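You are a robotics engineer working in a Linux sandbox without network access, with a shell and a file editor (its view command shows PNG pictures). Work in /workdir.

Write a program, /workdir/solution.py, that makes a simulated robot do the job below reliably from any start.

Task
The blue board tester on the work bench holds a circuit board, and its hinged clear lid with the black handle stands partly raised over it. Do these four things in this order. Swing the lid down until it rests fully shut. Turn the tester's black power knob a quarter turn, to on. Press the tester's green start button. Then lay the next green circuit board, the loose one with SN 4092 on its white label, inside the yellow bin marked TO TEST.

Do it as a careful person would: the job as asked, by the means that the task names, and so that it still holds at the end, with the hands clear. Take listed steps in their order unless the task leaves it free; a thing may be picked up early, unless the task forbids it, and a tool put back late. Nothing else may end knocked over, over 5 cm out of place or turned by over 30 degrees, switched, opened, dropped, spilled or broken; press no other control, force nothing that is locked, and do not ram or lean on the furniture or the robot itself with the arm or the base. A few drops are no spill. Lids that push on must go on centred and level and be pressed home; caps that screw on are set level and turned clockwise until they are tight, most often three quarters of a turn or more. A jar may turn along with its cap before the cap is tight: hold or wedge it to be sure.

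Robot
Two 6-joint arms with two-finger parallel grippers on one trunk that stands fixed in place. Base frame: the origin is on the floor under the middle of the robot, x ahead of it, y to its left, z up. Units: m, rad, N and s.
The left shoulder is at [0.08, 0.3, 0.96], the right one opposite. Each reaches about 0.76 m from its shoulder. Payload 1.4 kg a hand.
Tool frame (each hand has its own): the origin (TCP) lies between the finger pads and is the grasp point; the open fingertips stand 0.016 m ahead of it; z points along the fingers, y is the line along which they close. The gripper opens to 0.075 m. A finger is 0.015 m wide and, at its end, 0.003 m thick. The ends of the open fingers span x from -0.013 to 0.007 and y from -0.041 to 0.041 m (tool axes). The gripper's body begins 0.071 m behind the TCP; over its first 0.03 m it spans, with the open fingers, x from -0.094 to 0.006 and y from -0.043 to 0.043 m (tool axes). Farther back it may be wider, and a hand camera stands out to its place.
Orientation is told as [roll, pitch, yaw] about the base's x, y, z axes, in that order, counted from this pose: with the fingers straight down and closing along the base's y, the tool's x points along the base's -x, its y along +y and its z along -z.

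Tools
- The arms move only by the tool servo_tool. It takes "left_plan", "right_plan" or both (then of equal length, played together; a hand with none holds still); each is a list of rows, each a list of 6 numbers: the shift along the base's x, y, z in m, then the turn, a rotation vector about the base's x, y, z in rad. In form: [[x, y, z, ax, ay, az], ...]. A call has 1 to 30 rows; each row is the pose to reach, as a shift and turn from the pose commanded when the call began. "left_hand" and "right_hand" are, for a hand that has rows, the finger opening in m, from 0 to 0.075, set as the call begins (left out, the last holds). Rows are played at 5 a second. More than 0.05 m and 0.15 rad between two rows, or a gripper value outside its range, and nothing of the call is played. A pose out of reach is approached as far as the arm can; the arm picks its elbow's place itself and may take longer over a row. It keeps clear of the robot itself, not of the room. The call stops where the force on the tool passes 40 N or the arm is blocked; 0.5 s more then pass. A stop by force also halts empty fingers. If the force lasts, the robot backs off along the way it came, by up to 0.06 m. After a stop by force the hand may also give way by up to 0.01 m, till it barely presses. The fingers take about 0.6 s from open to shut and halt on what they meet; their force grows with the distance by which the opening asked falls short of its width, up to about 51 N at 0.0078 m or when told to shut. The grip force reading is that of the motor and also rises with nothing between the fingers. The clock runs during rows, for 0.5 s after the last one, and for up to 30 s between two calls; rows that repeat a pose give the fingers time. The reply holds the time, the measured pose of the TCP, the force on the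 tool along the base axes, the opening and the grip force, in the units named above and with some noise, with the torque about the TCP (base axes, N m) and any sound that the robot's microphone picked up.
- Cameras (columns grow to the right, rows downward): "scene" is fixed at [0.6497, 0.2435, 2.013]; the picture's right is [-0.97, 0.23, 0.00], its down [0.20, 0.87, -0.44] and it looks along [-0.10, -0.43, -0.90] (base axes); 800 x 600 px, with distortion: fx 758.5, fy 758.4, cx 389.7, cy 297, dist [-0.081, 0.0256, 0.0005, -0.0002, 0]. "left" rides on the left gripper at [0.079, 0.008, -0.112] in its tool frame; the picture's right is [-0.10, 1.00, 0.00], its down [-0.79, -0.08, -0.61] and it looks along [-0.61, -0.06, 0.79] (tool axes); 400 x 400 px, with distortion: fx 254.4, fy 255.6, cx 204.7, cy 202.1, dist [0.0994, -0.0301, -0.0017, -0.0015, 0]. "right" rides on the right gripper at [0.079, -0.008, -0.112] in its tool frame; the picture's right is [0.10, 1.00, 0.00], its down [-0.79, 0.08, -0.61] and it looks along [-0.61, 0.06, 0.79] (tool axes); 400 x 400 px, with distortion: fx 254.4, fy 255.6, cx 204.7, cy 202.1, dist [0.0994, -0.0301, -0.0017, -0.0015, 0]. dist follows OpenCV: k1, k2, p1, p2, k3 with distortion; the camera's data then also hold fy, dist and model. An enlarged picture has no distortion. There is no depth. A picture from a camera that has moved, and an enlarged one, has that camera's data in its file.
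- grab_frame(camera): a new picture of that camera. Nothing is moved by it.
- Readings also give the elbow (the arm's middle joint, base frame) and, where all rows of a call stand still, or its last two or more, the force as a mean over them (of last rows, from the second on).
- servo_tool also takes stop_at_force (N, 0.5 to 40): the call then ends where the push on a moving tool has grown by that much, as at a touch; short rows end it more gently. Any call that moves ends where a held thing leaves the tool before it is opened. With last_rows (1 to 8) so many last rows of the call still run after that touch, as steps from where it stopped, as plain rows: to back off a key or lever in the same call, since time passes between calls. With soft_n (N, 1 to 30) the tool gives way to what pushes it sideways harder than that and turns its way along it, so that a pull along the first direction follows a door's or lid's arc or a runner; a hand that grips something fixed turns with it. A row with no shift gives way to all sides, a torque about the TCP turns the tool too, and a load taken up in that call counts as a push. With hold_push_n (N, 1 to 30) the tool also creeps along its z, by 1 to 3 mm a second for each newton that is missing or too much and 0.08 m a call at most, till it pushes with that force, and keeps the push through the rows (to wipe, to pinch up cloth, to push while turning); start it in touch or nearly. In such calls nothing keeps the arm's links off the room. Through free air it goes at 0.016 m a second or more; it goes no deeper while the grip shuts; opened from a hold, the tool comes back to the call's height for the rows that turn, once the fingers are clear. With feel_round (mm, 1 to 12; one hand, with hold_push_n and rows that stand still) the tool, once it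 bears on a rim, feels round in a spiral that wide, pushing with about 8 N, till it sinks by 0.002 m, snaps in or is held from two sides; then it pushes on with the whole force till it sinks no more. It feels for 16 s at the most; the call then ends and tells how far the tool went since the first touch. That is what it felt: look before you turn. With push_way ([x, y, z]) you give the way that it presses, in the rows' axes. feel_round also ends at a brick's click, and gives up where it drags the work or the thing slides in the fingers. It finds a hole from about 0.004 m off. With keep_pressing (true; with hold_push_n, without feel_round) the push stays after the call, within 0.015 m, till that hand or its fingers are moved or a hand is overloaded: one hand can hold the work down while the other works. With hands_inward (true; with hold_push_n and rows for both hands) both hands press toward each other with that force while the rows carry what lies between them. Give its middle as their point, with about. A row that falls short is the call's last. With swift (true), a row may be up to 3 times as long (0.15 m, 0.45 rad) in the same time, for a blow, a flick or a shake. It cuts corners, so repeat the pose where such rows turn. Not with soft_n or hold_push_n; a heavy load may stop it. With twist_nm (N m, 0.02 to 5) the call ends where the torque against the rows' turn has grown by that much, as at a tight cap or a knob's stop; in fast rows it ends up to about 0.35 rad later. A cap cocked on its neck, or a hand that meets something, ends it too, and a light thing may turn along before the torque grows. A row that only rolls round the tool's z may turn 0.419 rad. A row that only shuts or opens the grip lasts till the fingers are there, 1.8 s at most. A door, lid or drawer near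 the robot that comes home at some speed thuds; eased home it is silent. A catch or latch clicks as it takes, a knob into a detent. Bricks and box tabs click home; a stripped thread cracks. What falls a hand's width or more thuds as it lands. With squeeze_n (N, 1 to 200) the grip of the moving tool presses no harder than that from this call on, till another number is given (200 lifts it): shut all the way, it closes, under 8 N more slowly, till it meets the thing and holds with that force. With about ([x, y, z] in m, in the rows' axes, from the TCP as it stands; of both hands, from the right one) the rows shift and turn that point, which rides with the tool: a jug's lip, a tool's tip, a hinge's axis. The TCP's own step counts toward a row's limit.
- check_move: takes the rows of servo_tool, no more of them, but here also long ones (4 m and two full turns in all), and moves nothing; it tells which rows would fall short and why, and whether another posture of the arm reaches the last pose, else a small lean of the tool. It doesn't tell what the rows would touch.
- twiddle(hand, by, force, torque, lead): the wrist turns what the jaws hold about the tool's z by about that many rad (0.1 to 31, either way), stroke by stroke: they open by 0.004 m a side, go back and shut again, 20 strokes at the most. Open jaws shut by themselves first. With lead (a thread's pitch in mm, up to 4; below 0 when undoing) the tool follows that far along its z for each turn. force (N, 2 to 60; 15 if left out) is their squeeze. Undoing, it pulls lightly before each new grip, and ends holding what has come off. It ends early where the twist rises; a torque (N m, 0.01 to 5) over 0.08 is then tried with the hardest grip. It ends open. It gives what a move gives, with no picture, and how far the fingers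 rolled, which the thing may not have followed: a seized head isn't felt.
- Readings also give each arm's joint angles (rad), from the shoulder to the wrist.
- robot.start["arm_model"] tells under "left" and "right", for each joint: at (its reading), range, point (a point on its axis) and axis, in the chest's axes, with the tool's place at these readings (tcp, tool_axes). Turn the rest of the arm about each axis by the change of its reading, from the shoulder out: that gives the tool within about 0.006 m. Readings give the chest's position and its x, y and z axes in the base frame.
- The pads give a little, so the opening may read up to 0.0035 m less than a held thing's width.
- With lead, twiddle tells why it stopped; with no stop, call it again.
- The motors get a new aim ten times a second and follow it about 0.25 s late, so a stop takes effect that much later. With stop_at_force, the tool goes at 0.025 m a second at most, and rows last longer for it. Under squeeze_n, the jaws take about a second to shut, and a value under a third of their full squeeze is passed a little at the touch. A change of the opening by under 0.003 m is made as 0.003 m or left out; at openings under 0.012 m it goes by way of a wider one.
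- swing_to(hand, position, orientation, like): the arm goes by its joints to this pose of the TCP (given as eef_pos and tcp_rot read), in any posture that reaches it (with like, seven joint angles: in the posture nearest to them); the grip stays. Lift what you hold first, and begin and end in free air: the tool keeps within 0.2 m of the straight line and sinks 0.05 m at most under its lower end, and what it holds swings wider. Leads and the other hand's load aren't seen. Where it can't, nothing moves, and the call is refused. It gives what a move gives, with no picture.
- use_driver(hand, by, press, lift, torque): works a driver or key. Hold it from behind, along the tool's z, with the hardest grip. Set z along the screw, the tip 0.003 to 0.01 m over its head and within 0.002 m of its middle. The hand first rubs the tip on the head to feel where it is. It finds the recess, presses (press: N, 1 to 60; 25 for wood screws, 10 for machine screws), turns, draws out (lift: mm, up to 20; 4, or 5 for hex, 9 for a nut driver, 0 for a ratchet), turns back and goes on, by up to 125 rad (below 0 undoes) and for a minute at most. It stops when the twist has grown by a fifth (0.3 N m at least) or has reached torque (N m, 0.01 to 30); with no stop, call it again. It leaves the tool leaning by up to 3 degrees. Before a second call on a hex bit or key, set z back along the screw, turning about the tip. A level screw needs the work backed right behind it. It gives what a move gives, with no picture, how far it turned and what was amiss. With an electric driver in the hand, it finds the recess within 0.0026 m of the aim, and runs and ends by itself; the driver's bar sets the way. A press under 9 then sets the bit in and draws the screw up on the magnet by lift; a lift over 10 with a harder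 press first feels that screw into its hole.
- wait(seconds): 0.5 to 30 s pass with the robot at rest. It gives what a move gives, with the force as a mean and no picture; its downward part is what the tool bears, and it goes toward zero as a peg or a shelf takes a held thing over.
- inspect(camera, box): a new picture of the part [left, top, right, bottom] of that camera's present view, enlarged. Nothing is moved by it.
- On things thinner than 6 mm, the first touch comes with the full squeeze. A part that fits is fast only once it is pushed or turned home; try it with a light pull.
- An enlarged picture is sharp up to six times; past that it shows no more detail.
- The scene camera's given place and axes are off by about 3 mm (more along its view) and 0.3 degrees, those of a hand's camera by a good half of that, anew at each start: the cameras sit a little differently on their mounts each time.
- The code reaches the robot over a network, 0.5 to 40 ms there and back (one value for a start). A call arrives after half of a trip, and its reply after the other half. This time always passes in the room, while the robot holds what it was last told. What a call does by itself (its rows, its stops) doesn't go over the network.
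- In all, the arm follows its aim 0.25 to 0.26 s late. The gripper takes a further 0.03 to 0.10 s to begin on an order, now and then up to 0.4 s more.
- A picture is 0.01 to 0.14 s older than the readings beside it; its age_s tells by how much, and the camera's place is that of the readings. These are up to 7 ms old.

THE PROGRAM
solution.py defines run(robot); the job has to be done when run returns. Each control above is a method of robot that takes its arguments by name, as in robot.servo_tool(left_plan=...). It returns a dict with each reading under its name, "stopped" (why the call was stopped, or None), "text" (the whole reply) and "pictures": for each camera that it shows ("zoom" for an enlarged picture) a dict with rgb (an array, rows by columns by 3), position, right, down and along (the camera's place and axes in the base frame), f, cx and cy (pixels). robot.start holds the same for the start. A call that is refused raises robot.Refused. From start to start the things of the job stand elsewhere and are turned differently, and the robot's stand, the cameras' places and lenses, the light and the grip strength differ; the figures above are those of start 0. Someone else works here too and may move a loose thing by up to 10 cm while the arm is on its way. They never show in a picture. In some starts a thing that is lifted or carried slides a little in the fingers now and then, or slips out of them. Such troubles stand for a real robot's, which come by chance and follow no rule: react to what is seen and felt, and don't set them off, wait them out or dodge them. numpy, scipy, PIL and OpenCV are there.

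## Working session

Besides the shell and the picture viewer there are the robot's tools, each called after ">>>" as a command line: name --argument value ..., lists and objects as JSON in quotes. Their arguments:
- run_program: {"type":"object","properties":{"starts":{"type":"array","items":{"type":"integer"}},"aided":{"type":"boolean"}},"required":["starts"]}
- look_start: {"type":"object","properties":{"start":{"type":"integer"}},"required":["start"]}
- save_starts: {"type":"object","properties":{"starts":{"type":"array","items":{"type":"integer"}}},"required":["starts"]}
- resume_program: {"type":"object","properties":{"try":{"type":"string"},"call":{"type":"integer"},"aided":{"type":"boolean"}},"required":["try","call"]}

Start 0 reads:
time: 0.0
left_eef_pos: [0.3025, 0.3001, 0.8924]
left_tcp_rot: [0.005, 0.011, -0.009]
left_contact_force: [-0.3, 0.2, 0.7]
left_torque: [0.02, -0.03, 0.0]
left_finger_gap: 0.0751
left_finger_force: 0.0
left_joint angles: [0.005, 0.126, 0.0, 2.047, 0.979, 1.576, -0.003]
left_elbow: [0.113, 0.2999, 1.2219]
right_eef_pos: [0.2925, -0.3787, 0.8845]
right_tcp_rot: [-0.007, -0.004, 0.007]
right_contact_force: [0.0, -0.3, 0.7]
right_torque: [-0.01, 0.02, 0.02]
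right_finger_gap: 0.0751
right_finger_force: 0.2
right_joint angles: [-0.274, 0.127, 0.0, 2.079, 0.93, 1.578, -0.281]
right_elbow: [0.1119, -0.3138, 1.2218]
chest position: [-0.0001, -0.0, 0.96]
chest axes: [[1.0, 0.0, 0.0], [0.0, 1.0, 0.0], [0.0, 0.0, 1.0]]
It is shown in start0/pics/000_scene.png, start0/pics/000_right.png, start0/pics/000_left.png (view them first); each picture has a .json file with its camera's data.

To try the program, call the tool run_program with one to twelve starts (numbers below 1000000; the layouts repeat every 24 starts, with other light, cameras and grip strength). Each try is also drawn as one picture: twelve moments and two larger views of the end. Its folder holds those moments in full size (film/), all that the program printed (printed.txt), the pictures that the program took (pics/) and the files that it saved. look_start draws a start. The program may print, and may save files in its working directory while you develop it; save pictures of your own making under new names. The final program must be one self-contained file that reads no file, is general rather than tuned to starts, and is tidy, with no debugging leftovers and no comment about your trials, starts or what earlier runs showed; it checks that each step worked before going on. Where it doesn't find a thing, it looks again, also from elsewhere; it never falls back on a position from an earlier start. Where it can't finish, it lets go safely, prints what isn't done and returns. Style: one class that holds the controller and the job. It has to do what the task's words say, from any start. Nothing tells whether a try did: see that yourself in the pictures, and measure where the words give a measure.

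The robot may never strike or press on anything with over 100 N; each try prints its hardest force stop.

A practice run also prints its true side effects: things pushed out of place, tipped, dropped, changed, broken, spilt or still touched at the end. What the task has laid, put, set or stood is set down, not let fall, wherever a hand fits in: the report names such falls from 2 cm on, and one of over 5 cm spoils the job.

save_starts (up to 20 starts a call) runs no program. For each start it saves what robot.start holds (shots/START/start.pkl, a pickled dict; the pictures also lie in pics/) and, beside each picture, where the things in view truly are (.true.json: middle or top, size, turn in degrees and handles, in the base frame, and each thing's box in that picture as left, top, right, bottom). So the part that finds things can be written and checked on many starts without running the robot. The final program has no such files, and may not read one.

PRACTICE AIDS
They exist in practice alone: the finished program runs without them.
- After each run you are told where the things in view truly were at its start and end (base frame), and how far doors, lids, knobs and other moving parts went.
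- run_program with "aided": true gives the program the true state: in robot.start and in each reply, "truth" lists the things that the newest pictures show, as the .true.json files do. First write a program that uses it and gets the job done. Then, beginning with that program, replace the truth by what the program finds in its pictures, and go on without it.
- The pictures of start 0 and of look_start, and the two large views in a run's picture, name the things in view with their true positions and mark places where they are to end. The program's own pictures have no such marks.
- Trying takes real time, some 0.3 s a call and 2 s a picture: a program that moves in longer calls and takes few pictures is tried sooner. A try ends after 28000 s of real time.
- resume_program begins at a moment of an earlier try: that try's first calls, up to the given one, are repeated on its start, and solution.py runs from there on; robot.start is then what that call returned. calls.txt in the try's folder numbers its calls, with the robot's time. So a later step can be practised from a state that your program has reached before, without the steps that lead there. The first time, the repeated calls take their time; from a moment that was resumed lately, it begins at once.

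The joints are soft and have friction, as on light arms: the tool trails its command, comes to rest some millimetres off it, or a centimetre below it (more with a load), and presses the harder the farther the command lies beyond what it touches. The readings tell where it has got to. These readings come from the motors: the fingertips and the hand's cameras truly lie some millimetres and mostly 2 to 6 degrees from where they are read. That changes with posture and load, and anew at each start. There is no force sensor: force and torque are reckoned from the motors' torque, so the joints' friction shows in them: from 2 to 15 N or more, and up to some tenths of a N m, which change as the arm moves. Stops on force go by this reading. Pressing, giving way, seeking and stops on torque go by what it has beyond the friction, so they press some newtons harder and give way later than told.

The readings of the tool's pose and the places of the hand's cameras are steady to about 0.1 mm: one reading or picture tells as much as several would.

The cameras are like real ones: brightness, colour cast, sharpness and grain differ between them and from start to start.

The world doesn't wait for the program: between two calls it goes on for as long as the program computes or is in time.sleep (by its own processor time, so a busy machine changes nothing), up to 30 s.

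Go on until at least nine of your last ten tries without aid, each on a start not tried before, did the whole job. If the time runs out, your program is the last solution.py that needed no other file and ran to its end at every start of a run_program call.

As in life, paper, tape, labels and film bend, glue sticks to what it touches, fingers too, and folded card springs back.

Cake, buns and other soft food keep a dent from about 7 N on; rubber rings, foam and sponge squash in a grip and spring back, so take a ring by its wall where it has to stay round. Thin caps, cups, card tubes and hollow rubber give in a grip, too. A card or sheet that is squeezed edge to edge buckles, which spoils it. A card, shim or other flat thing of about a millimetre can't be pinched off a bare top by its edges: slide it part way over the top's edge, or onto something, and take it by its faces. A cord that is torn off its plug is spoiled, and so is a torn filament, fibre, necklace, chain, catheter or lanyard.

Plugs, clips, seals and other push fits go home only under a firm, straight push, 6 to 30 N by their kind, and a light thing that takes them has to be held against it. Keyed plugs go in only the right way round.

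```bash
cd /workdir; ls -laR . | head -50; cat start0/pics/*.json; nproc; free -g; python3 -V; pip list 2>/dev/null
```

```text
.:
total 16
drwxr-xr-x  4 agent agent 4096 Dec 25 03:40 .
drwxr-xr-x 22 root  root  4096 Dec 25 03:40 ..
drwxr-xr-x  2 agent agent 4096 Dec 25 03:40 pics
drwxr-xr-x  3 agent agent 4096 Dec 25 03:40 start0

./pics:
total 8
drwxr-xr-x 2 agent agent 4096 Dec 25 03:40 .
drwxr-xr-x 4 agent agent 4096 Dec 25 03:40 ..

./start0:
total 12
drwxr-xr-x 3 agent agent 4096 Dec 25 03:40 .
drwxr-xr-x 4 agent agent 4096 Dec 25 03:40 ..
drwxr-xr-x 2 agent agent 4096 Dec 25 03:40 pics

./start0/pics:
total 1004
drwxr-xr-x 2 agent agent   4096 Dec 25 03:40 .
drwxr-xr-x 3 agent agent   4096 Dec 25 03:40 ..
-rw-r--r-- 1 agent agent    279 Jan  1  1970 000_left.json
-rw-r--r-- 1 agent agent 190854 Jan  1  1970 000_left.png
-rw-r--r-- 1 agent agent    280 Jan  1  1970 000_right.json
-rw-r--r-- 1 agent agent 167331 Jan  1  1970 000_right.png
-rw-r--r-- 1 agent agent    274 Jan  1  1970 000_scene.json
-rw-r--r-- 1 agent agent 643887 Jan  1  1970 000_scene.png
{"position": [0.2247, 0.3073, 1.0054], "right": [0.1061, 0.9943, 0.0051], "down": [0.7938, -0.0877, 0.6018], "along": [0.5988, -0.0598, -0.7986], "f": 254.4, "cx": 204.7, "cy": 202.1, "fy": 255.6, "dist": [0.0994, -0.0301, -0.0017, -0.0015, 0], "model": "radial", "age_s": 0.042}{"position": [0.2135, -0.3861, 0.9969], "right": [-0.1057, 0.9944, -0.0066], "down": [0.7857, 0.0876, 0.6124], "along": [0.6096, 0.0595, -0.7905], "f": 254.4, "cx": 204.7, "cy": 202.1, "fy": 255.6, "dist": [0.0994, -0.0301, -0.0017, -0.0015, 0], "model": "radial", "age_s": 0.038}{"position": [0.6497, 0.2435, 2.013], "right": [-0.9737, 0.2279, 0.0], "down": [0.2044, 0.8731, -0.4426], "along": [-0.1009, -0.431, -0.8967], "f": 758.5, "cx": 389.7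, "cy": 297.0, "fy": 758.4, "dist": [-0.081, 0.0256, 0.0005, -0.0002, 0], "model": "radial", "age_s": 0.085}2
               total        used        free      shared  buff/cache   available
Mem:               3           0           3           0           0           3
Swap:              0           0           0
Python 3.13.15
```

View /workdir/start0/pics/000_scene.png

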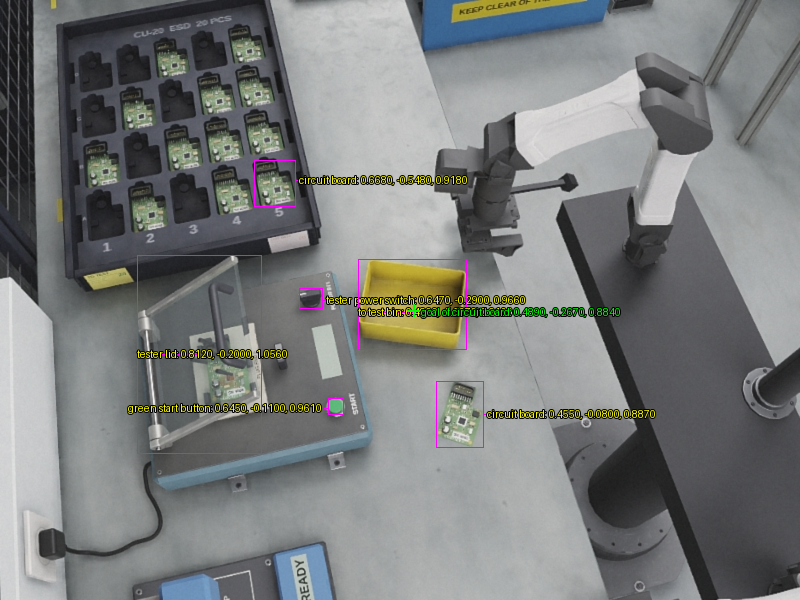

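View /workdir/start0/pics/000_right.png

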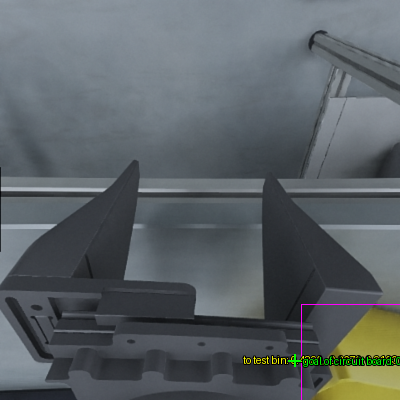

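View /workdir/start0/pics/000_left.png

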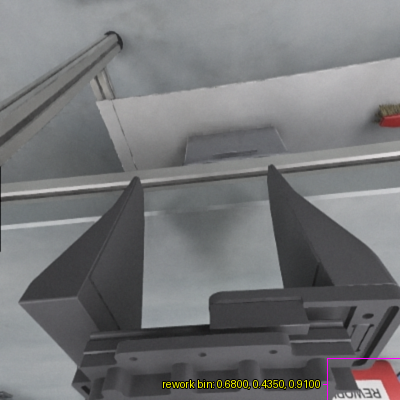

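>>> save_starts --starts '[0,1,2,3,4,5,6,7,8,9,10,11]'

```text
shots/0: start.pkl, pics/000_scene.true.json, pics/000_right.true.json, pics/000_left.true.json
shots/1: start.pkl, pics/000_scene.true.json, pics/000_right.true.json, pics/000_left.true.json
shots/2: start.pkl, pics/000_scene.true.json, pics/000_right.true.json, pics/000_left.true.json
shots/3: start.pkl, pics/000_scene.true.json, pics/000_right.true.json, pics/000_left.true.json
shots/4: start.pkl, pics/000_scene.true.json, pics/000_right.true.json, pics/000_left.true.json
shots/5: start.pkl, pics/000_scene.true.json, pics/000_right.true.json, pics/000_left.true.json
shots/6: start.pkl, pics/000_scene.true.json, pics/000_right.true.json, pics/000_left.true.json
shots/7: start.pkl, pics/000_scene.true.json, pics/000_right.true.json, pics/000_left.true.json
shots/8: start.pkl, pics/000_scene.true.json, pics/000_right.true.json, pics/000_left.true.json
shots/9: start.pkl, pics/000_scene.true.json, pics/000_right.true.json, pics/000_left.true.json
shots/10: start.pkl, pics/000_scene.true.json, pics/000_right.true.json, pics/000_left.true.json
shots/11: start.pkl, pics/000_scene.true.json, pics/000_right.true.json, pics/000_left.true.json
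```

```bash
cd /workdir; ls -R shots/0; cat shots/0/pics/*.true.json; python3 -c "
import pickle
s=pickle.load(open('shots/0/start.pkl','rb'))
for k,v in s.items():
    if k=='pictures':
        for c,p in v.items():
            print(c,{a:(b if a!='rgb' else b.shape) for a,b in p.items()})
    else: print(k,repr(v))
import numpy,scipy,cv2,PIL
print(numpy.__version__,scipy.__version__,cv2.__version__,PIL.__version__)
"
```

```text
shots/0:
pics
start.pkl

shots/0/pics:
000_left.json
000_left.png
000_left.true.json
000_right.json
000_right.png
000_right.true.json
000_scene.json
000_scene.png
000_scene.true.json
{"time_s": 0.0, "things": [{"name": "tester lid", "centre": [0.812, -0.2, 1.056], "handles": [[0.771, -0.2, 1.131]], "moves": "turns", "axis": [0.0, 1.0, 0.0], "pivot": [0.895, -0.2, 0.996], "now": 35.0, "shut_open": [0.0, 100.0]}, {"name": "tester power switch", "centre": [0.647, -0.29, 0.966], "handles": [[0.647, -0.29, 0.973]], "moves": "turns", "axis": [0.0, 0.0, -1.0], "pivot": [0.647, -0.29, 0.955], "now": 0.0, "shut_open": [0.0, 90.0]}, {"name": "green start button", "centre": [0.645, -0.11, 0.961], "handles": [[0.645, -0.11, 0.966]], "moves": "slides", "axis": [0.0, 0.0, -1.0], "now": -0.0, "shut_open": [0.0, 0.004]}, {"name": "circuit board", "centre": [0.455, -0.08, 0.887], "size": [0.058, 0.092, 0.014], "yaw": 148.0, "tilt": 0, "foot_top_z": [0.88, 0.893]}, {"name": "test bin", "top": [0.489, -0.267, 0.884], "size": [0.154, 0.109], "yaw": -21.0}, {"name": "to test bin", "centre": [0.489, -0.267, 0.91], "size": [0.16, 0.115, 0.06], "yaw": -21.0, "tilt": 0, "foot_top_z": [0.88, 0.94]}, {"name": "rework bin", "centre": [0.68, 0.435, 0.91], "size": [0.16, 0.115, 0.06], "yaw": -180.0, "tilt": 0, "foot_top_z": [0.88, 0.94], "box": [327, 358, 412, 411]}, {"name":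 "circuit board", "centre": [0.668, -0.548, 0.918], "size": [0.058, 0.092, 0.014], "yaw": 179.0, "tilt": 0, "foot_top_z": [0.911, 0.924]}]}{"time_s": 0.0, "things": [{"name": "tester lid", "centre": [0.812, -0.2, 1.056], "handles": [[0.771, -0.2, 1.131]], "moves": "turns", "axis": [0.0, 1.0, 0.0], "pivot": [0.895, -0.2, 0.996], "now": 35.0, "shut_open": [0.0, 100.0]}, {"name": "tester power switch", "centre": [0.647, -0.29, 0.966], "handles": [[0.647, -0.29, 0.973]], "moves": "turns", "axis": [0.0, 0.0, -1.0], "pivot": [0.647, -0.29, 0.955], "now": 0.0, "shut_open": [0.0, 90.0]}, {"name": "green start button", "centre": [0.645, -0.11, 0.961], "handles": [[0.645, -0.11, 0.966]], "moves": "slides", "axis": [0.0, 0.0, -1.0], "now": -0.0, "shut_open": [0.0, 0.004]}, {"name": "circuit board", "centre": [0.455, -0.08, 0.887], "size": [0.058, 0.092, 0.014], "yaw": 148.0, "tilt": 0, "foot_top_z": [0.88, 0.893]}, {"name": "test bin", "top": [0.489, -0.267, 0.884], "size": [0.154, 0.109], "yaw": -21.0}, {"name": "to test bin", "centre": [0.489, -0.267, 0.91], "size": [0.16, 0.115, 0.06], "yaw": -21.0, "tilt": 0, "foot_top_z": [0.88, 0.94], "box": [301, 304, 412, 411]}, {"name": "rework bin", "centre": [0.68, 0.435, 0.91], "size": [0.16, 0.115, 0.06], "yaw": -180.0, "tilt": 0, "foot_top_z": [0.88, 0.94]}, {"name": "circuit board", "centre": [0.668, -0.548, 0.918], "size": [0.058, 0.092, 0.014], "yaw": 179.0, "tilt": 0, "foot_top_z": [0.911, 0.924]}]}{"time_s": 0.0, "things": [{"name": "tester lid", "centre": [0.812, -0.2, 1.056], "handles": [[0.771, -0.2, 1.131]], "moves": "turns", "axis": [0.0, 1.0, 0.0], "pivot": [0.895, -0.2, 0.996], "now": 35.0, "shut_open": [0.0, 100.0], "box": [137, 255, 261, 453]}, {"name": "tester power switch", "centre": [0.647, -0.29, 0.966], "handles": [[0.647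, -0.29, 0.973]], "moves": "turns", "axis": [0.0, 0.0, -1.0], "pivot": [0.647, -0.29, 0.955], "now": 0.0, "shut_open": [0.0, 90.0], "box": [299, 288, 322, 308]}, {"name": "green start button", "centre": [0.645, -0.11, 0.961], "handles": [[0.645, -0.11, 0.966]], "moves": "slides", "axis": [0.0, 0.0, -1.0], "now": -0.0, "shut_open": [0.0, 0.004], "box": [328, 398, 343, 414]}, {"name": "circuit board", "centre": [0.455, -0.08, 0.887], "size": [0.058, 0.092, 0.014], "yaw": 148.0, "tilt": 0, "foot_top_z": [0.88, 0.893], "box": [436, 381, 483, 447]}, {"name": "test bin", "top": [0.489, -0.267, 0.884], "size": [0.154, 0.109], "yaw": -21.0}, {"name": "to test bin", "centre": [0.489, -0.267, 0.91], "size": [0.16, 0.115, 0.06], "yaw": -21.0, "tilt": 0, "foot_top_z": [0.88, 0.94], "box": [358, 259, 466, 349]}, {"name": "rework bin", "centre": [0.68, 0.435, 0.91], "size": [0.16, 0.115, 0.06], "yaw": -180.0, "tilt": 0, "foot_top_z": [0.88, 0.94]}, {"name": "circuit board", "centre": [0.668, -0.548, 0.918], "size": [0.058, 0.092, 0.014], "yaw": 179.0, "tilt": 0, "foot_top_z": [0.911, 0.924], "box": [254, 160, 295, 206]}]}stopped None
text 'time: 0.0\nleft_eef_pos: [0.3025, 0.3001, 0.8924]\nleft_tcp_rot: [0.005, 0.011, -0.009]\nleft_contact_force: [-0.3, 0.2, 0.7]\nleft_torque: [0.02, -0.03, 0.0]\nleft_finger_gap: 0.0751\nleft_finger_force: 0.0\nleft_joint angles: [0.005, 0.126, 0.0, 2.047, 0.979, 1.576, -0.003]\nleft_elbow: [0.113, 0.2999, 1.2219]\nright_eef_pos: [0.2925, -0.3787, 0.8845]\nright_tcp_rot: [-0.007, -0.004, 0.007]\nright_contact_force: [0.0, -0.3, 0.7]\nright_torque: [-0.01, 0.02, 0.02]\nright_finger_gap: 0.0751\nright_finger_force: 0.2\nright_joint angles: [-0.274, 0.127, 0.0, 2.079, 0.93, 1.578, -0.281]\nright_elbow: [0.1119, -0.3138, 1.2218]\nchest position: [-0.0001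, -0.0, 0.96]\nchest axes: [[1.0, 0.0, 0.0], [0.0, 1.0, 0.0], [0.0, 0.0, 1.0]]'
time 0.0
left_eef_pos [0.3025, 0.3001, 0.8924]
left_tcp_rot [0.005, 0.011, -0.009]
left_contact_force [-0.3, 0.2, 0.7]
left_torque [0.02, -0.03, 0.0]
left_finger_gap 0.0751
left_finger_force 0.0
left_joint angles [0.005, 0.126, 0.0, 2.047, 0.979, 1.576, -0.003]
left_elbow [0.113, 0.2999, 1.2219]
right_eef_pos [0.2925, -0.3787, 0.8845]
right_tcp_rot [-0.007, -0.004, 0.007]
right_contact_force [0.0, -0.3, 0.7]
right_torque [-0.01, 0.02, 0.02]
right_finger_gap 0.0751
right_finger_force 0.2
right_joint angles [-0.274, 0.127, 0.0, 2.079, 0.93, 1.578, -0.281]
right_elbow [0.1119, -0.3138, 1.2218]
chest position [-0.0001, -0.0, 0.96]
chest axes [[1.0, 0.0, 0.0], [0.0, 1.0, 0.0], [0.0, 0.0, 1.0]]
scene {'position': array([0.6497, 0.2435, 2.013 ]), 'right': array([-0.9737,  0.2279,  0.    ]), 'down': array([ 0.2044,  0.8731, -0.4426]), 'along': array([-0.1009, -0.431 , -0.8967]), 'f': 758.5, 'cx': 389.7, 'cy': 297.0, 'fy': 758.4, 'dist': array([-0.081 ,  0.0256,  0.0005, -0.0002,  0.    ]), 'model': 'radial', 'age_s': 0.085, 'rgb': (600, 800, 3)}
right {'position': array([ 0.2135, -0.3861,  0.9969]), 'right': array([-0.1057,  0.9944, -0.0066]), 'down': array([0.7857, 0.0876, 0.6124]), 'along': array([ 0.6096,  0.0595, -0.7905]), 'f': 254.4, 'cx': 204.7, 'cy': 202.1, 'fy': 255.6, 'dist': array([ 0.0994, -0.0301, -0.0017, -0.0015,  0.    ]), 'model': 'radial', 'age_s': 0.038, 'rgb': (400, 400, 3)}
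left {'position': array([0.2247, 0.3073, 1.0054]), 'right': array([0.1061, 0.9943, 0.0051]), 'down': array([ 0.7938, -0.0877,  0.6018]), 'along': array([ 0.5988, -0.0598, -0.7986]), 'f': 254.4, 'cx': 204.7, 'cy': 202.1, 'fy': 255.6, 'dist': array([ 0.0994, -0.0301, -0.0017, -0.0015,  0.    ]), 'model': 'radial', 'age_s': 0.042, 'rgb': (400, 400, 3)}
arm_model {'left': {'at': [0.00506, 0.12654, 0.0, 2.04762, 0.97843, 1.5769, -0.00384], 'range': [[-2.58309, 3.01942], [-1.53589, 2.05949], [0.0, 0.0], [0.03491, 3.05433], [-1.53589, 1.53589], [0.03491, 3.10669], [-2.05949, 2.05949]], 'point': [[0.06, 0.3, -0.0409], [0.08, 0.2999, 0.0], [0.08, 0.2999, 0.0], [0.1133, 0.2997, 0.2619], [0.3491, 0.2985, 0.1723], [0.3878, 0.2984, 0.0979], [0.3479, 0.2988, 0.063]], 'axis': [[0.0, 0.0, -1.0], [0.005, 1.0, 0.0], [0.0, 0.0, 0.0], [0.005, 1.0, 0.0], [0.005, 1.0, 0.0], [0.9999, -0.005, -0.0109], [0.0109, -0.0061, 0.9999]], 'slides': [False, False, False, False, False, False, False], 'tcp': [0.3025, 0.3, -0.0675], 'tool_axes': [[-0.9999, 0.0089, 0.0109], [0.009, 0.9999, 0.006], [-0.0109, 0.0061, -0.9999]]}, 'right': {'at': [-0.27314, 0.12776, 0.0, 2.07834, 0.93096, 1.5769, -0.281], 'range': [[-2.58309, 3.01942], [-1.53589, 2.05949], [0.0, 0.0], [0.03491, 3.05433], [-1.53589, 1.53589], [0.03491, 3.10669], [-2.05949, 2.05949]], 'point': [[0.06, -0.3, -0.0409], [0.0793, -0.3054, 0.0], [0.0793, -0.3054, 0.0], [0.1116, -0.3144, 0.2619], [0.3358, -0.3773, 0.1648], [0.3742, -0.388, 0.091], [0.3362, -0.3776, 0.0555]], 'axis': [[0.0, 0.0, 1.0], [0.2698, 0.9629, 0.0], [0.0, 0.0, 0.0], [0.2698, 0.9629, 0.0], [0.2698, 0.9629, 0.0], [-0.9629, 0.2698, -0.0047], [0.0028, -0.0072, -1.0]], 'slides': [False, False, False, False, False, False, False], 'tcp': [0.2926, -0.3789, -0.0756], 'tool_axes': [[-1.0,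 -0.0077, -0.0028], [-0.0077, 0.9999, -0.0072], [0.0028, -0.0072, -1.0]]}}
2.3.5 1.16.1 4.12.0 12.3.0
```

>>> save_starts --starts '[12,13,14,15,16,17,18,19,20,21,22,23]'

```text
shots/12: start.pkl, pics/000_scene.true.json, pics/000_right.true.json, pics/000_left.true.json
shots/13: start.pkl, pics/000_scene.true.json, pics/000_right.true.json, pics/000_left.true.json
shots/14: start.pkl, pics/000_scene.true.json, pics/000_right.true.json, pics/000_left.true.json
shots/15: start.pkl, pics/000_scene.true.json, pics/000_right.true.json, pics/000_left.true.json
shots/16: start.pkl, pics/000_scene.true.json, pics/000_right.true.json, pics/000_left.true.json
shots/17: start.pkl, pics/000_scene.true.json, pics/000_right.true.json, pics/000_left.true.json
shots/18: start.pkl, pics/000_scene.true.json, pics/000_right.true.json, pics/000_left.true.json
shots/19: start.pkl, pics/000_scene.true.json, pics/000_right.true.json, pics/000_left.true.json
shots/20: start.pkl, pics/000_scene.true.json, pics/000_right.true.json, pics/000_left.true.json
shots/21: start.pkl, pics/000_scene.true.json, pics/000_right.true.json, pics/000_left.true.json
shots/22: start.pkl, pics/000_scene.true.json, pics/000_right.true.json, pics/000_left.true.json
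shots/23: start.pkl, pics/000_scene.true.json, pics/000_right.true.json, pics/000_left.true.json
```

```bash
cd /workdir; mkdir -p dev; cat > dev/ov.py <<'E'
import pickle,json,numpy as np,cv2
for s in range(24):
    st=pickle.load(open(f'shots/{s}/start.pkl','rb'))
    t=json.load(open(f'shots/{s}/pics/000_scene.true.json'))['things']
    p=st['pictures']['scene']
    print('==',s,'cam',p['position'],p['along'],p['f'],'chest',st['chest position'],st['chest axes'][0],'L',st['left_eef_pos'],'R',st['right_eef_pos'])
    for x in t:
        if x['name'] in('test bin',):continue
        print('   ',x['name'],x.get('centre'),{k:x[k] for k in('handles','axis','pivot','now','yaw','size','box') if k in x})
for g in range(4):
    ims=[cv2.cvtColor(pickle.load(open(f'shots/{s}/start.pkl','rb'))['pictures']['scene']['rgb'],cv2.COLOR_RGB2BGR) for s in range(g*6,g*6+6)]
    for i,im in enumerate(ims): cv2.putText(im,str(g*6+i),(10,40),0,1.2,(0,0,255),2)
    m=np.vstack([np.hstack(ims[:3]),np.hstack(ims[3:])])
    cv2.imwrite(f'dev/ov{g}.png',cv2.resize(m,None,fx=.8,fy=.8,interpolation=cv2.INTER_AREA))
E
python3 dev/ov.py | cut -c1-260 | head -60
```

```text
== 0 cam [0.6497 0.2435 2.013 ] [-0.1009 -0.431  -0.8967] 758.5 chest [-0.0001, -0.0, 0.96] [1.0, 0.0, 0.0] L [0.3025, 0.3001, 0.8924] R [0.2925, -0.3787, 0.8845]
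    tester lid [0.812, -0.2, 1.056] {'handles': [[0.771, -0.2, 1.131]], 'axis': [0.0, 1.0, 0.0], 'pivot': [0.895, -0.2, 0.996], 'now': 35.0, 'box': [137, 255, 261, 453]}
    tester power switch [0.647, -0.29, 0.966] {'handles': [[0.647, -0.29, 0.973]], 'axis': [0.0, 0.0, -1.0], 'pivot': [0.647, -0.29, 0.955], 'now': 0.0, 'box': [299, 288, 322, 308]}
    green start button [0.645, -0.11, 0.961] {'handles': [[0.645, -0.11, 0.966]], 'axis': [0.0, 0.0, -1.0], 'now': -0.0, 'box': [328, 398, 343, 414]}
    circuit board [0.455, -0.08, 0.887] {'yaw': 148.0, 'size': [0.058, 0.092, 0.014], 'box': [436, 381, 483, 447]}
    to test bin [0.489, -0.267, 0.91] {'yaw': -21.0, 'size': [0.16, 0.115, 0.06], 'box': [358, 259, 466, 349]}
    rework bin [0.68, 0.435, 0.91] {'yaw': -180.0, 'size': [0.16, 0.115, 0.06]}
    circuit board [0.668, -0.548, 0.918] {'yaw': 179.0, 'size': [0.058, 0.092, 0.014], 'box': [254, 160, 295, 206]}
== 1 cam [0.498  0.1947 1.9927] [ 0.0432 -0.213  -0.9761] 669.9 chest [0.0002, 0.0, 0.96] [1.0, 0.0, 0.0] L [0.2994, 0.242, 0.8849] R [0.2935, -0.3785, 0.8847]
    tester lid [0.812, 0.15, 1.056] {'handles': [[0.771, 0.15, 1.131]], 'axis': [0.0, 1.0, 0.0], 'pivot': [0.895, 0.15, 0.996], 'now': 35.0, 'box': [108, 288, 240, 452]}
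    tester power switch [0.647, 0.06, 0.966] {'handles': [[0.647, 0.06, 0.973]], 'axis': [0.0, 0.0, -1.0], 'pivot': [0.647, 0.06, 0.955], 'now': 0.0, 'box': [299, 327, 322, 347]}
    green start button [0.645, 0.24, 0.961] {'handles': [[0.645, 0.24, 0.966]], 'axis': [0.0, 0.0, -1.0], 'now': -0.0, 'box': [279, 446, 294, 461]}
    circuit board [0.473, 0.091, 0.887] {'yaw': 18.0, 'size': [0.058, 0.092, 0.014], 'box': [395, 354, 437, 412]}
    to test bin [0.446, -0.207, 0.91] {'yaw': -22.0, 'size': [0.16, 0.115, 0.06], 'box': [409, 156, 525, 267]}
    circuit board [0.668, -0.422, 0.918] {'yaw': -180.0, 'size': [0.058, 0.092, 0.014], 'box': [343, 50, 381, 100]}
    circuit board [0.668, -0.31, 0.918] {'yaw': 180.0, 'size': [0.058, 0.092, 0.014], 'box': [328, 105, 368, 158]}
    circuit board [0.668, -0.534, 0.918] {'yaw': -180.0, 'size': [0.058, 0.092, 0.014], 'box': [357, -2, 393, 45]}
    circuit board [0.668, -0.198, 0.918] {'yaw': 179.0, 'size': [0.058, 0.092, 0.014], 'box': [314, 164, 355, 219]}
== 2 cam [ 0.6401 -0.0675  2.0266] [-0.1496 -0.0303 -0.9883] 649.1 chest [0.0001, 0.0, 0.96] [1.0, 0.0, 0.0] L [0.3003, 0.2463, 0.8847] R [0.2911, -0.3774, 0.8843]
    tester lid [0.812, -0.15, 1.056] {'handles': [[0.771, -0.15, 1.131]], 'axis': [0.0, 1.0, 0.0], 'pivot': [0.895, -0.15, 0.996], 'now': 35.0, 'box': [232, 444, 391, 578]}
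    tester power switch [0.647, -0.24, 0.966] {'handles': [[0.647, -0.24, 0.973]], 'axis': [0.0, 0.0, -1.0], 'pivot': [0.647, -0.24, 0.955], 'now': 0.0, 'box': [275, 375, 294, 396]}
    green start button [0.645, -0.06, 0.961] {'handles': [[0.645, -0.06, 0.966]], 'axis': [0.0, 0.0, -1.0], 'now': -0.0, 'box': [386, 400, 400, 414]}
    circuit board [0.464, 0.135, 0.887] {'yaw': -140.0, 'size': [0.058, 0.092, 0.014], 'box': [496, 300, 551, 354]}
    to test bin [0.447, -0.153, 0.91] {'yaw': 14.0, 'size': [0.16, 0.115, 0.06], 'box': [327, 233, 398, 331]}
    passed bin [0.68, 0.35, 0.91] {'yaw': -180.0, 'size': [0.16, 0.115, 0.06], 'box': [582, 420, 673, 533]}
    circuit board [0.668, -0.498, 0.918] {'yaw': 179.0, 'size': [0.058, 0.092, 0.014], 'box': [110, 350, 170, 390]}
    yellow read button [0.745, 0.222, 0.914] {'handles': [[0.745, 0.222, 0.919]], 'axis': [0.0, 0.0, -1.0], 'now': -0.0, 'box': [542, 493, 553, 505]}
    rework bin [0.68, 0.485, 0.91] {'yaw': -180.0, 'size': [0.16, 0.115, 0.06], 'box': [660, 434, 751, 548]}
== 3 cam [0.6275 0.268  1.9734] [-0.0808 -0.4274 -0.9004] 696.4 chest [-0.0001, 0.0001, 0.9601] [1.0, 0.0, 0.0] L [0.3025, 0.2446, 0.8862] R [0.293, -0.3765, 0.8841]
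    tester lid [0.812, -0.25, 1.056] {'handles': [[0.771, -0.25, 1.131]], 'axis': [0.0, 1.0, 0.0], 'pivot': [0.895, -0.25, 0.996], 'now': 35.0, 'box': [152, 192, 257, 370]}
    tester power switch [0.647, -0.34, 0.966] {'handles': [[0.647, -0.34, 0.973]], 'axis': [0.0, 0.0, -1.0], 'pivot': [0.647, -0.34, 0.955], 'now': 0.0, 'box': [301, 231, 322, 249]}
    green start button [0.645, -0.16, 0.961] {'handles': [[0.645, -0.16, 0.966]], 'axis': [0.0, 0.0, -1.0], 'now': -0.0, 'box': [321, 330, 336, 344]}
    circuit board [0.385, 0.092, 0.887] {'yaw': -41.0, 'size': [0.058, 0.092, 0.014], 'box': [500, 441, 550, 511]}
    to test bin [0.472, -0.235, 0.91] {'yaw': -168.0, 'size': [0.16, 0.115, 0.06], 'box': [370, 242, 482, 342]}
    passed bin [0.68, 0.25, 0.91] {'yaw': -180.0, 'size': [0.16, 0.115, 0.06], 'box': [286, 567, 408, 615]}
    rework bin [0.68, 0.385, 0.91] {'yaw': -180.0, 'size': [0.16, 0.115, 0.06]}
    circuit board [0.668, -0.598, 0.918] {'yaw': 179.0, 'size': [0.058, 0.092, 0.014], 'box': [268, 119, 303, 160]}
== 4 cam [0.5557 0.3745 1.9506] [ 0.005  -0.2956 -0.9553] 758.5 chest [0.0001, 0.0002, 0.9601] [1.0, 0.0, 0.0] L [0.2987, 0.2464, 0.8842] R [0.2991, -0.2459, 0.8838]
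    tester lid [0.812, 0.15, 1.056] {'handles': [[0.771, 0.15, 1.131]], 'axis': [0.0, 1.0, 0.0], 'pivot': [0.895, 0.15, 0.996], 'now': 35.0, 'box': [114, 231, 244, 422]}
    tester power switch [0.647, 0.06, 0.966] {'handles': [[0.647, 0.06, 0.973]], 'axis': [0.0, 0.0, -1.0], 'pivot': [0.647, 0.06, 0.955], 'now': 0.0, 'box': [312, 272, 338, 294]}
    green start button [0.645, 0.24, 0.961] {'handles': [[0.645, 0.24, 0.966]], 'axis': [0.0, 0.0, -1.0], 'now': -0.0, 'box': [313, 405, 330, 422]}
    circuit board [0.472, 0.261, 0.887] {'yaw': 67.0, 'size': [0.058, 0.092, 0.014], 'box': [411, 407, 487, 462]}
    to test bin [0.495, -0.008, 0.91] {'yaw': 122.0, 'size': [0.16, 0.115, 0.06], 'box': [374, 182, 498, 318]}
    circuit board [0.668, -0.198, 0.918] {'yaw': 179.0, 'size': [0.058, 0.092, 0.014], 'box': [302, 102, 341, 157]}
    circuit board [0.668, -0.31, 0.918] {'yaw': 180.0, 'size': [0.058, 0.092, 0.014], 'box': [305, 41, 344, 92]}
    circuit board [0.668, -0.422, 0.918] {'yaw': -180.0, 'size': [0.058, 0.092, 0.014], 'box': [309, -17, 346, 31]}
== 5 cam [0.1701 0.1118 1.9289] [ 0.4016 -0.1068 -0.9096] 568.2 chest [-0.0001, 0.0, 0.96] [1.0, 0.0, 0.0] L [0.2987, 0.244, 0.8849] R [0.3005, -0.2447, 0.8844]
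    tester lid [0.812, 0.15, 1.056] {'handles': [[0.771, 0.15, 1.131]], 'axis': [0.0, 1.0, 0.0], 'pivot': [0.895, 0.15, 0.996], 'now': 35.0, 'box': [222, 159, 343, 225]}
    tester power switch [0.647, 0.06, 0.966] {'handles': [[0.647, 0.06, 0.973]], 'axis': [0.0, 0.0, -1.0], 'pivot': [0.647, 0.06, 0.955], 'now': 0.0, 'box': [343, 267, 359, 287]}
    green start button [0.645, 0.24, 0.961] {'handles': [[0.645, 0.24, 0.966]], 'axis': [0.0, 0.0, -1.0], 'now': -0.0, 'box': [252, 297, 264, 309]}
    circuit board [0.459, 0.179, 0.887] {'yaw': -92.0, 'size': [0.058, 0.092, 0.014], 'box': [296, 376, 336, 428]}
    to test bin [0.391, -0.079, 0.91] {'yaw': 100.0, 'size': [0.16, 0.115, 0.06], 'box': [407, 348, 514, 444]}
    circuit board [0.668, -0.198, 0.918] {'yaw': 179.0, 'size': [0.058, 0.092, 0.014], 'box': [448, 234, 495, 267]}
    circuit board [0.668, -0.31, 0.918] {'yaw': 180.0, 'size': [0.058, 0.092, 0.014], 'box': [500, 221, 547, 255]}
    circuit board [0.668, -0.422, 0.918] {'yaw': -180.0, 'size': [0.058, 0.092, 0.014], 'box': [550, 210, 596, 242]}
    circuit board [0.741, -0.198, 0.918] {'yaw': -179.0, 'size': [0.058, 0.092, 0.014], 'box': [438, 204, 484, 237]}
== 6 cam [0.6082 0.3261 1.9701] [-0.0965 -0.2597 -0.9609] 758.5 chest [-0.0, -0.0001, 0.9601] [1.0, 0.0, 0.0] L [0.2952, 0.3762, 0.8847] R [0.2995, -0.2451, 0.8844]
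    tester lid [0.812, 0.15, 1.056] {'handles': [[0.771, 0.15, 1.131]], 'axis': [0.0, 1.0, 0.0], 'pivot': [0.895, 0.15, 0.996], 'now': 35.0, 'box': [100, 327, 261, 550]}
    tester power switch [0.647, 0.06, 0.966] {'handles': [[0.647, 0.06, 0.973]], 'axis': [0.0, 0.0, -1.0], 'pivot': [0.647, 0.06, 0.955], 'now': 0.0, 'box': [279, 329, 306, 351]}
    green start button [0.645, 0.24, 0.961] {'handles': [[0.645, 0.24, 0.966]], 'axis': [0.0, 0.0, -1.0], 'now': -0.0, 'box': [331, 455, 348, 473]}
```

View /workdir/dev/ov0.png

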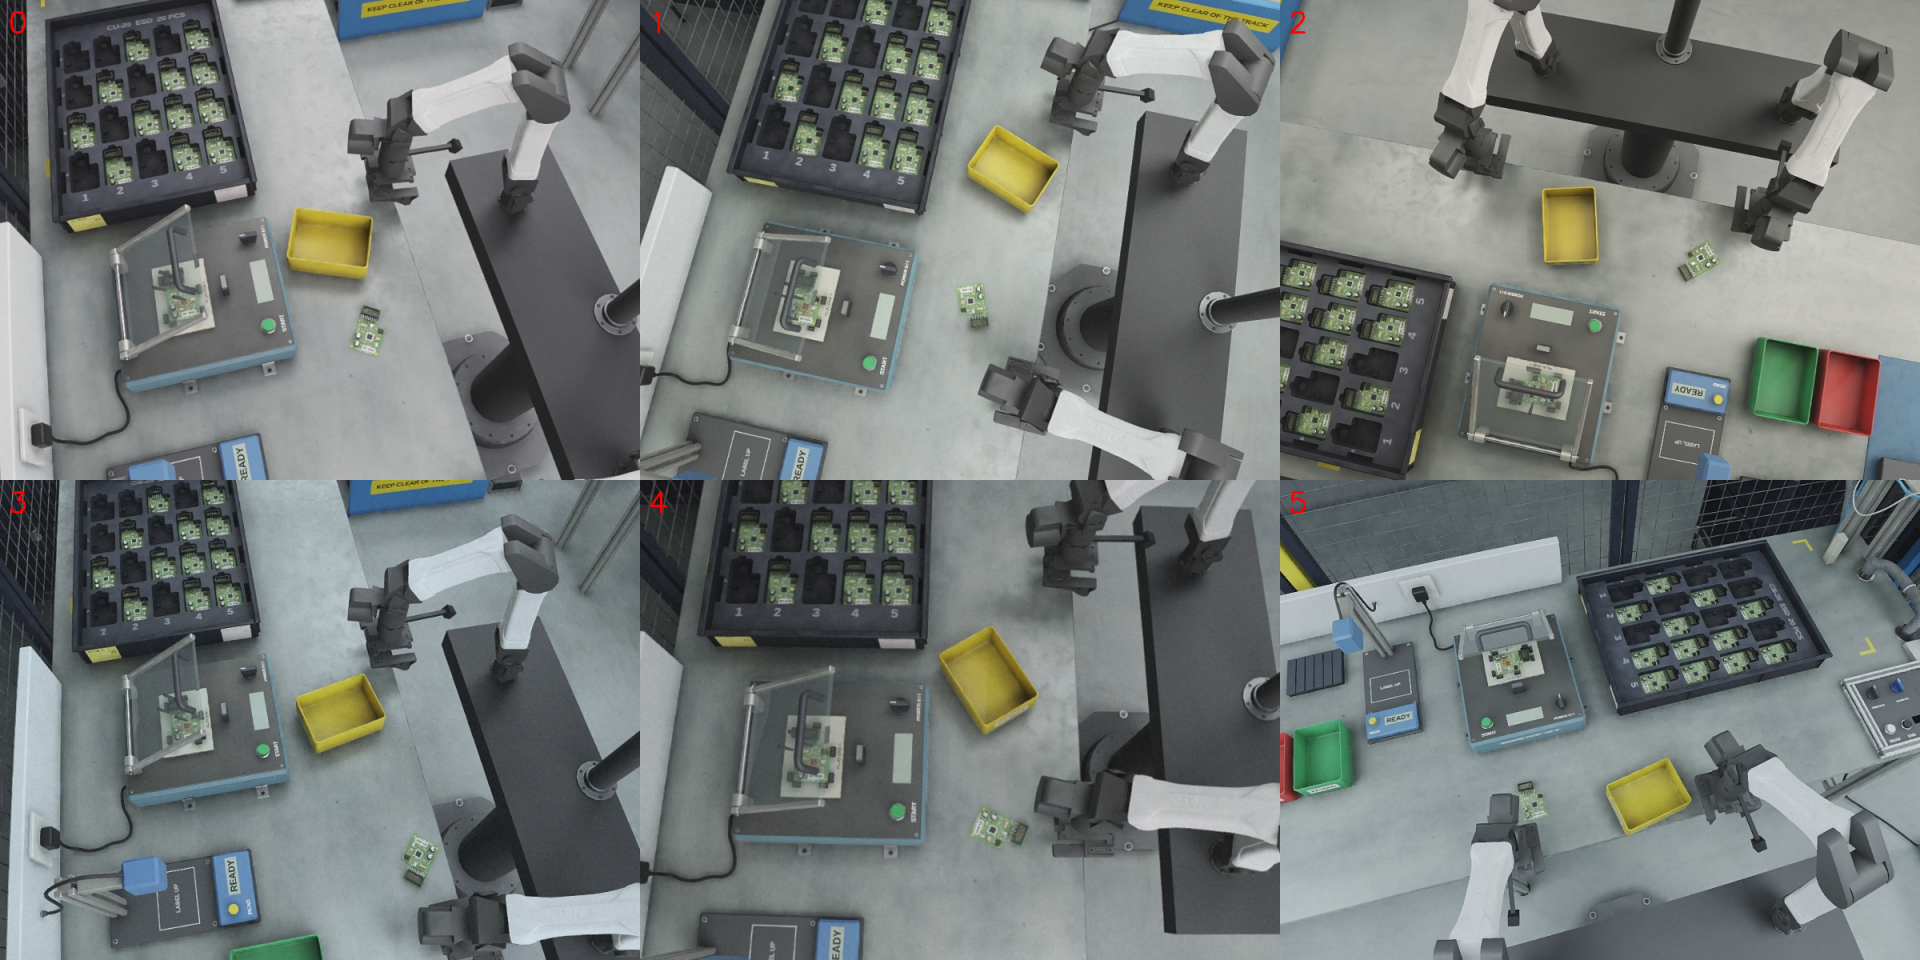

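```bash
cd /workdir; cat > dev/ov2.py <<'E'
import pickle,json,numpy as np,cv2
for s in range(24):
    st=pickle.load(open(f'shots/{s}/start.pkl','rb'))
    t=json.load(open(f'shots/{s}/pics/000_scene.true.json'))['things']
    p=st['pictures']['scene']
    d={}
    for x in t: d.setdefault(x['name'],x)
    b=[x for x in t if x['name']=='circuit board' and x['centre'][2]<0.9]
    print(s,'cam',np.round(p['position'],2),round(p['f']),'piv',d['tester lid']['pivot'],d['tester lid']['axis'],d['tester lid']['now'],'knob',d['tester power switch']['centre'],d['tester power switch']['now'],'brd',[(x['centre'],x['yaw']) for x in b],'bin',d['to test bin']['centre'],d['to test bin']['yaw'],'L',np.round(st['left_eef_pos'],2),'R',np.round(st['right_eef_pos'],2))
E
python3 dev/ov2.py
```

```text
0 cam [0.65 0.24 2.01] 758 piv [0.895, -0.2, 0.996] [0.0, 1.0, 0.0] 35.0 knob [0.647, -0.29, 0.966] 0.0 brd [([0.455, -0.08, 0.887], 148.0)] bin [0.489, -0.267, 0.91] -21.0 L [0.3  0.3  0.89] R [ 0.29 -0.38  0.88]
1 cam [0.5  0.19 1.99] 670 piv [0.895, 0.15, 0.996] [0.0, 1.0, 0.0] 35.0 knob [0.647, 0.06, 0.966] 0.0 brd [([0.473, 0.091, 0.887], 18.0)] bin [0.446, -0.207, 0.91] -22.0 L [0.3  0.24 0.88] R [ 0.29 -0.38  0.88]
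2 cam [ 0.64 -0.07  2.03] 649 piv [0.895, -0.15, 0.996] [0.0, 1.0, 0.0] 35.0 knob [0.647, -0.24, 0.966] 0.0 brd [([0.464, 0.135, 0.887], -140.0)] bin [0.447, -0.153, 0.91] 14.0 L [0.3  0.25 0.88] R [ 0.29 -0.38  0.88]
3 cam [0.63 0.27 1.97] 696 piv [0.895, -0.25, 0.996] [0.0, 1.0, 0.0] 35.0 knob [0.647, -0.34, 0.966] 0.0 brd [([0.385, 0.092, 0.887], -41.0)] bin [0.472, -0.235, 0.91] -168.0 L [0.3  0.24 0.89] R [ 0.29 -0.38  0.88]
4 cam [0.56 0.37 1.95] 758 piv [0.895, 0.15, 0.996] [0.0, 1.0, 0.0] 35.0 knob [0.647, 0.06, 0.966] 0.0 brd [([0.472, 0.261, 0.887], 67.0)] bin [0.495, -0.008, 0.91] 122.0 L [0.3  0.25 0.88] R [ 0.3  -0.25  0.88]
5 cam [0.17 0.11 1.93] 568 piv [0.895, 0.15, 0.996] [0.0, 1.0, 0.0] 35.0 knob [0.647, 0.06, 0.966] 0.0 brd [([0.459, 0.179, 0.887], -92.0)] bin [0.391, -0.079, 0.91] 100.0 L [0.3  0.24 0.88] R [ 0.3  -0.24  0.88]
6 cam [0.61 0.33 1.97] 758 piv [0.895, 0.15, 0.996] [0.0, 1.0, 0.0] 35.0 knob [0.647, 0.06, 0.966] 0.0 brd [([0.445, 0.292, 0.887], -160.0)] bin [0.398, 0.083, 0.91] 65.0 L [0.3  0.38 0.88] R [ 0.3  -0.25  0.88]
7 cam [ 0.48 -0.28  2.04] 645 piv [0.895, -0.2, 0.996] [0.0, 1.0, 0.0] 35.0 knob [0.647, -0.29, 0.966] 0.0 brd [([0.434, -0.121, 0.887], 19.0)] bin [0.387, -0.358, 0.91] -70.0 L [0.31 0.3  1.03] R [ 0.24 -0.46  1.03]
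8 cam [ 0.71 -0.19  2.  ] 662 piv [0.895, -0.25, 0.996] [0.0, 1.0, 0.0] 35.0 knob [0.647, -0.34, 0.966] 0.0 brd [([0.482, 0.104, 0.887], -73.0)] bin [0.492, -0.138, 0.91] -16.0 L [0.3  0.25 0.88] R [ 0.3  -0.24  0.88]
9 cam [ 0.7  -0.2   2.05] 649 piv [0.895, -0.15, 0.996] [0.0, 1.0, 0.0] 35.0 knob [0.647, -0.24, 0.966] 0.0 brd [([0.404, -0.228, 0.887], 70.0)] bin [0.434, -0.404, 0.91] -84.0 L [0.3  0.24 0.88] R [ 0.3  -0.25  0.88]
10 cam [0.57 0.37 1.94] 758 piv [0.895, 0.15, 0.996] [0.0, 1.0, 0.0] 35.0 knob [0.647, 0.06, 0.966] 0.0 brd [([0.379, 0.255, 0.887], -24.0)] bin [0.455, -0.076, 0.91] -173.0 L [0.3  0.24 0.88] R [ 0.3  -0.25  0.88]
11 cam [ 0.8  -0.21  1.92] 703 piv [0.895, -0.1, 0.996] [0.0, 1.0, 0.0] 35.0 knob [0.647, -0.19, 0.966] 0.0 brd [([0.517, 0.13, 0.887], -165.0)] bin [0.472, -0.115, 0.91] -115.0 L [0.3  0.25 0.88] R [ 0.3  -0.24  0.88]
12 cam [ 0.42 -0.02  2.  ] 552 piv [0.895, 0.15, 0.996] [0.0, 1.0, 0.0] 35.0 knob [0.647, 0.06, 0.966] 0.0 brd [([0.372, -0.02, 0.887], -87.0)] bin [0.525, -0.06, 0.91] 91.0 L [0.3  0.24 0.88] R [ 0.3  -0.25  0.88]
13 cam [0.54 0.18 2.  ] 758 piv [0.895, -0.15, 0.996] [0.0, 1.0, 0.0] 35.0 knob [0.647, -0.24, 0.966] 0.0 brd [([0.452, -0.045, 0.887], 63.0)] bin [0.459, -0.219, 0.91] -26.0 L [0.3  0.25 0.88] R [ 0.29 -0.38  0.88]
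14 cam [0.61 0.19 2.  ] 758 piv [0.895, -0.25, 0.996] [0.0, 1.0, 0.0] 35.0 knob [0.647, -0.34, 0.966] 0.0 brd [([0.373, -0.072, 0.887], 179.0)] bin [0.468, -0.288, 0.91] 138.0 L [0.3  0.25 0.88] R [ 0.29 -0.38  0.88]
15 cam [0.53 0.02 2.06] 758 piv [0.895, -0.25, 0.996] [0.0, 1.0, 0.0] 35.0 knob [0.647, -0.34, 0.966] 0.0 brd [([0.443, 0.059, 0.887], -39.0)] bin [0.529, -0.344, 0.91] 98.0 L [0.3  0.25 0.88] R [ 0.3  -0.24  0.88]
16 cam [0.18 0.23 1.98] 704 piv [0.895, 0.15, 0.996] [0.0, 1.0, 0.0] 35.0 knob [0.647, 0.06, 0.966] 0.0 brd [([0.538, 0.377, 0.887], 64.0)] bin [0.456, 0.1, 0.91] 112.0 L [0.3  0.25 0.88] R [ 0.3  -0.25  0.88]
17 cam [0.51 0.19 2.01] 711 piv [0.895, -0.25, 0.996] [0.0, 1.0, 0.0] 35.0 knob [0.647, -0.34, 0.966] 0.0 brd [([0.519, 0.053, 0.887], -138.0)] bin [0.536, -0.167, 0.91] 94.0 L [0.3  0.25 0.88] R [ 0.3  -0.24  0.88]
18 cam [0.51 0.34 2.06] 687 piv [0.895, 0.15, 0.996] [0.0, 1.0, 0.0] 35.0 knob [0.647, 0.06, 0.966] 0.0 brd [([0.389, 0.466, 0.887], -3.0)] bin [0.464, 0.111, 0.91] -34.0 L [0.3  0.24 0.88] R [ 0.3  -0.25  0.88]
19 cam [ 0.67 -0.3   2.08] 758 piv [0.895, -0.1, 0.996] [0.0, 1.0, 0.0] 35.0 knob [0.647, -0.19, 0.966] 0.0 brd [([0.374, -0.186, 0.887], 136.0)] bin [0.423, -0.493, 0.91] 151.0 L [0.3  0.25 0.88] R [ 0.3  -0.24  0.88]
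20 cam [ 0.84 -0.2   2.03] 758 piv [0.895, -0.1, 0.996] [0.0, 1.0, 0.0] 35.0 knob [0.647, -0.19, 0.966] 0.0 brd [([0.428, -0.017, 0.887], -3.0)] bin [0.466, -0.389, 0.91] 33.0 L [0.3  0.3  0.89] R [ 0.3  -0.24  0.88]
21 cam [0.83 0.17 2.01] 758 piv [0.895, 0.35, 0.996] [0.0, 1.0, 0.0] 35.0 knob [0.647, 0.26, 0.966] 0.0 brd [([0.432, 0.202, 0.887], 81.0)] bin [0.477, 0.051, 0.91] 82.0 L [0.3  0.24 0.88] R [ 0.3  -0.25  0.88]
22 cam [0.72 0.23 1.97] 758 piv [0.895, -0.25, 0.996] [0.0, 1.0, 0.0] 35.0 knob [0.647, -0.34, 0.966] 0.0 brd [([0.51, 0.019, 0.887], 136.0)] bin [0.507, -0.23, 0.91] -6.0 L [0.3  0.24 0.88] R [ 0.3  -0.25  0.88]
23 cam [0.58 0.22 1.97] 758 piv [0.895, -0.1, 0.996] [0.0, 1.0, 0.0] 35.0 knob [0.647, -0.19, 0.966] 0.0 brd [([0.54, -0.002, 0.887], 119.0)] bin [0.414, -0.184, 0.91] 48.0 L [0.3  0.25 0.88] R [ 0.29 -0.38  0.88]
```

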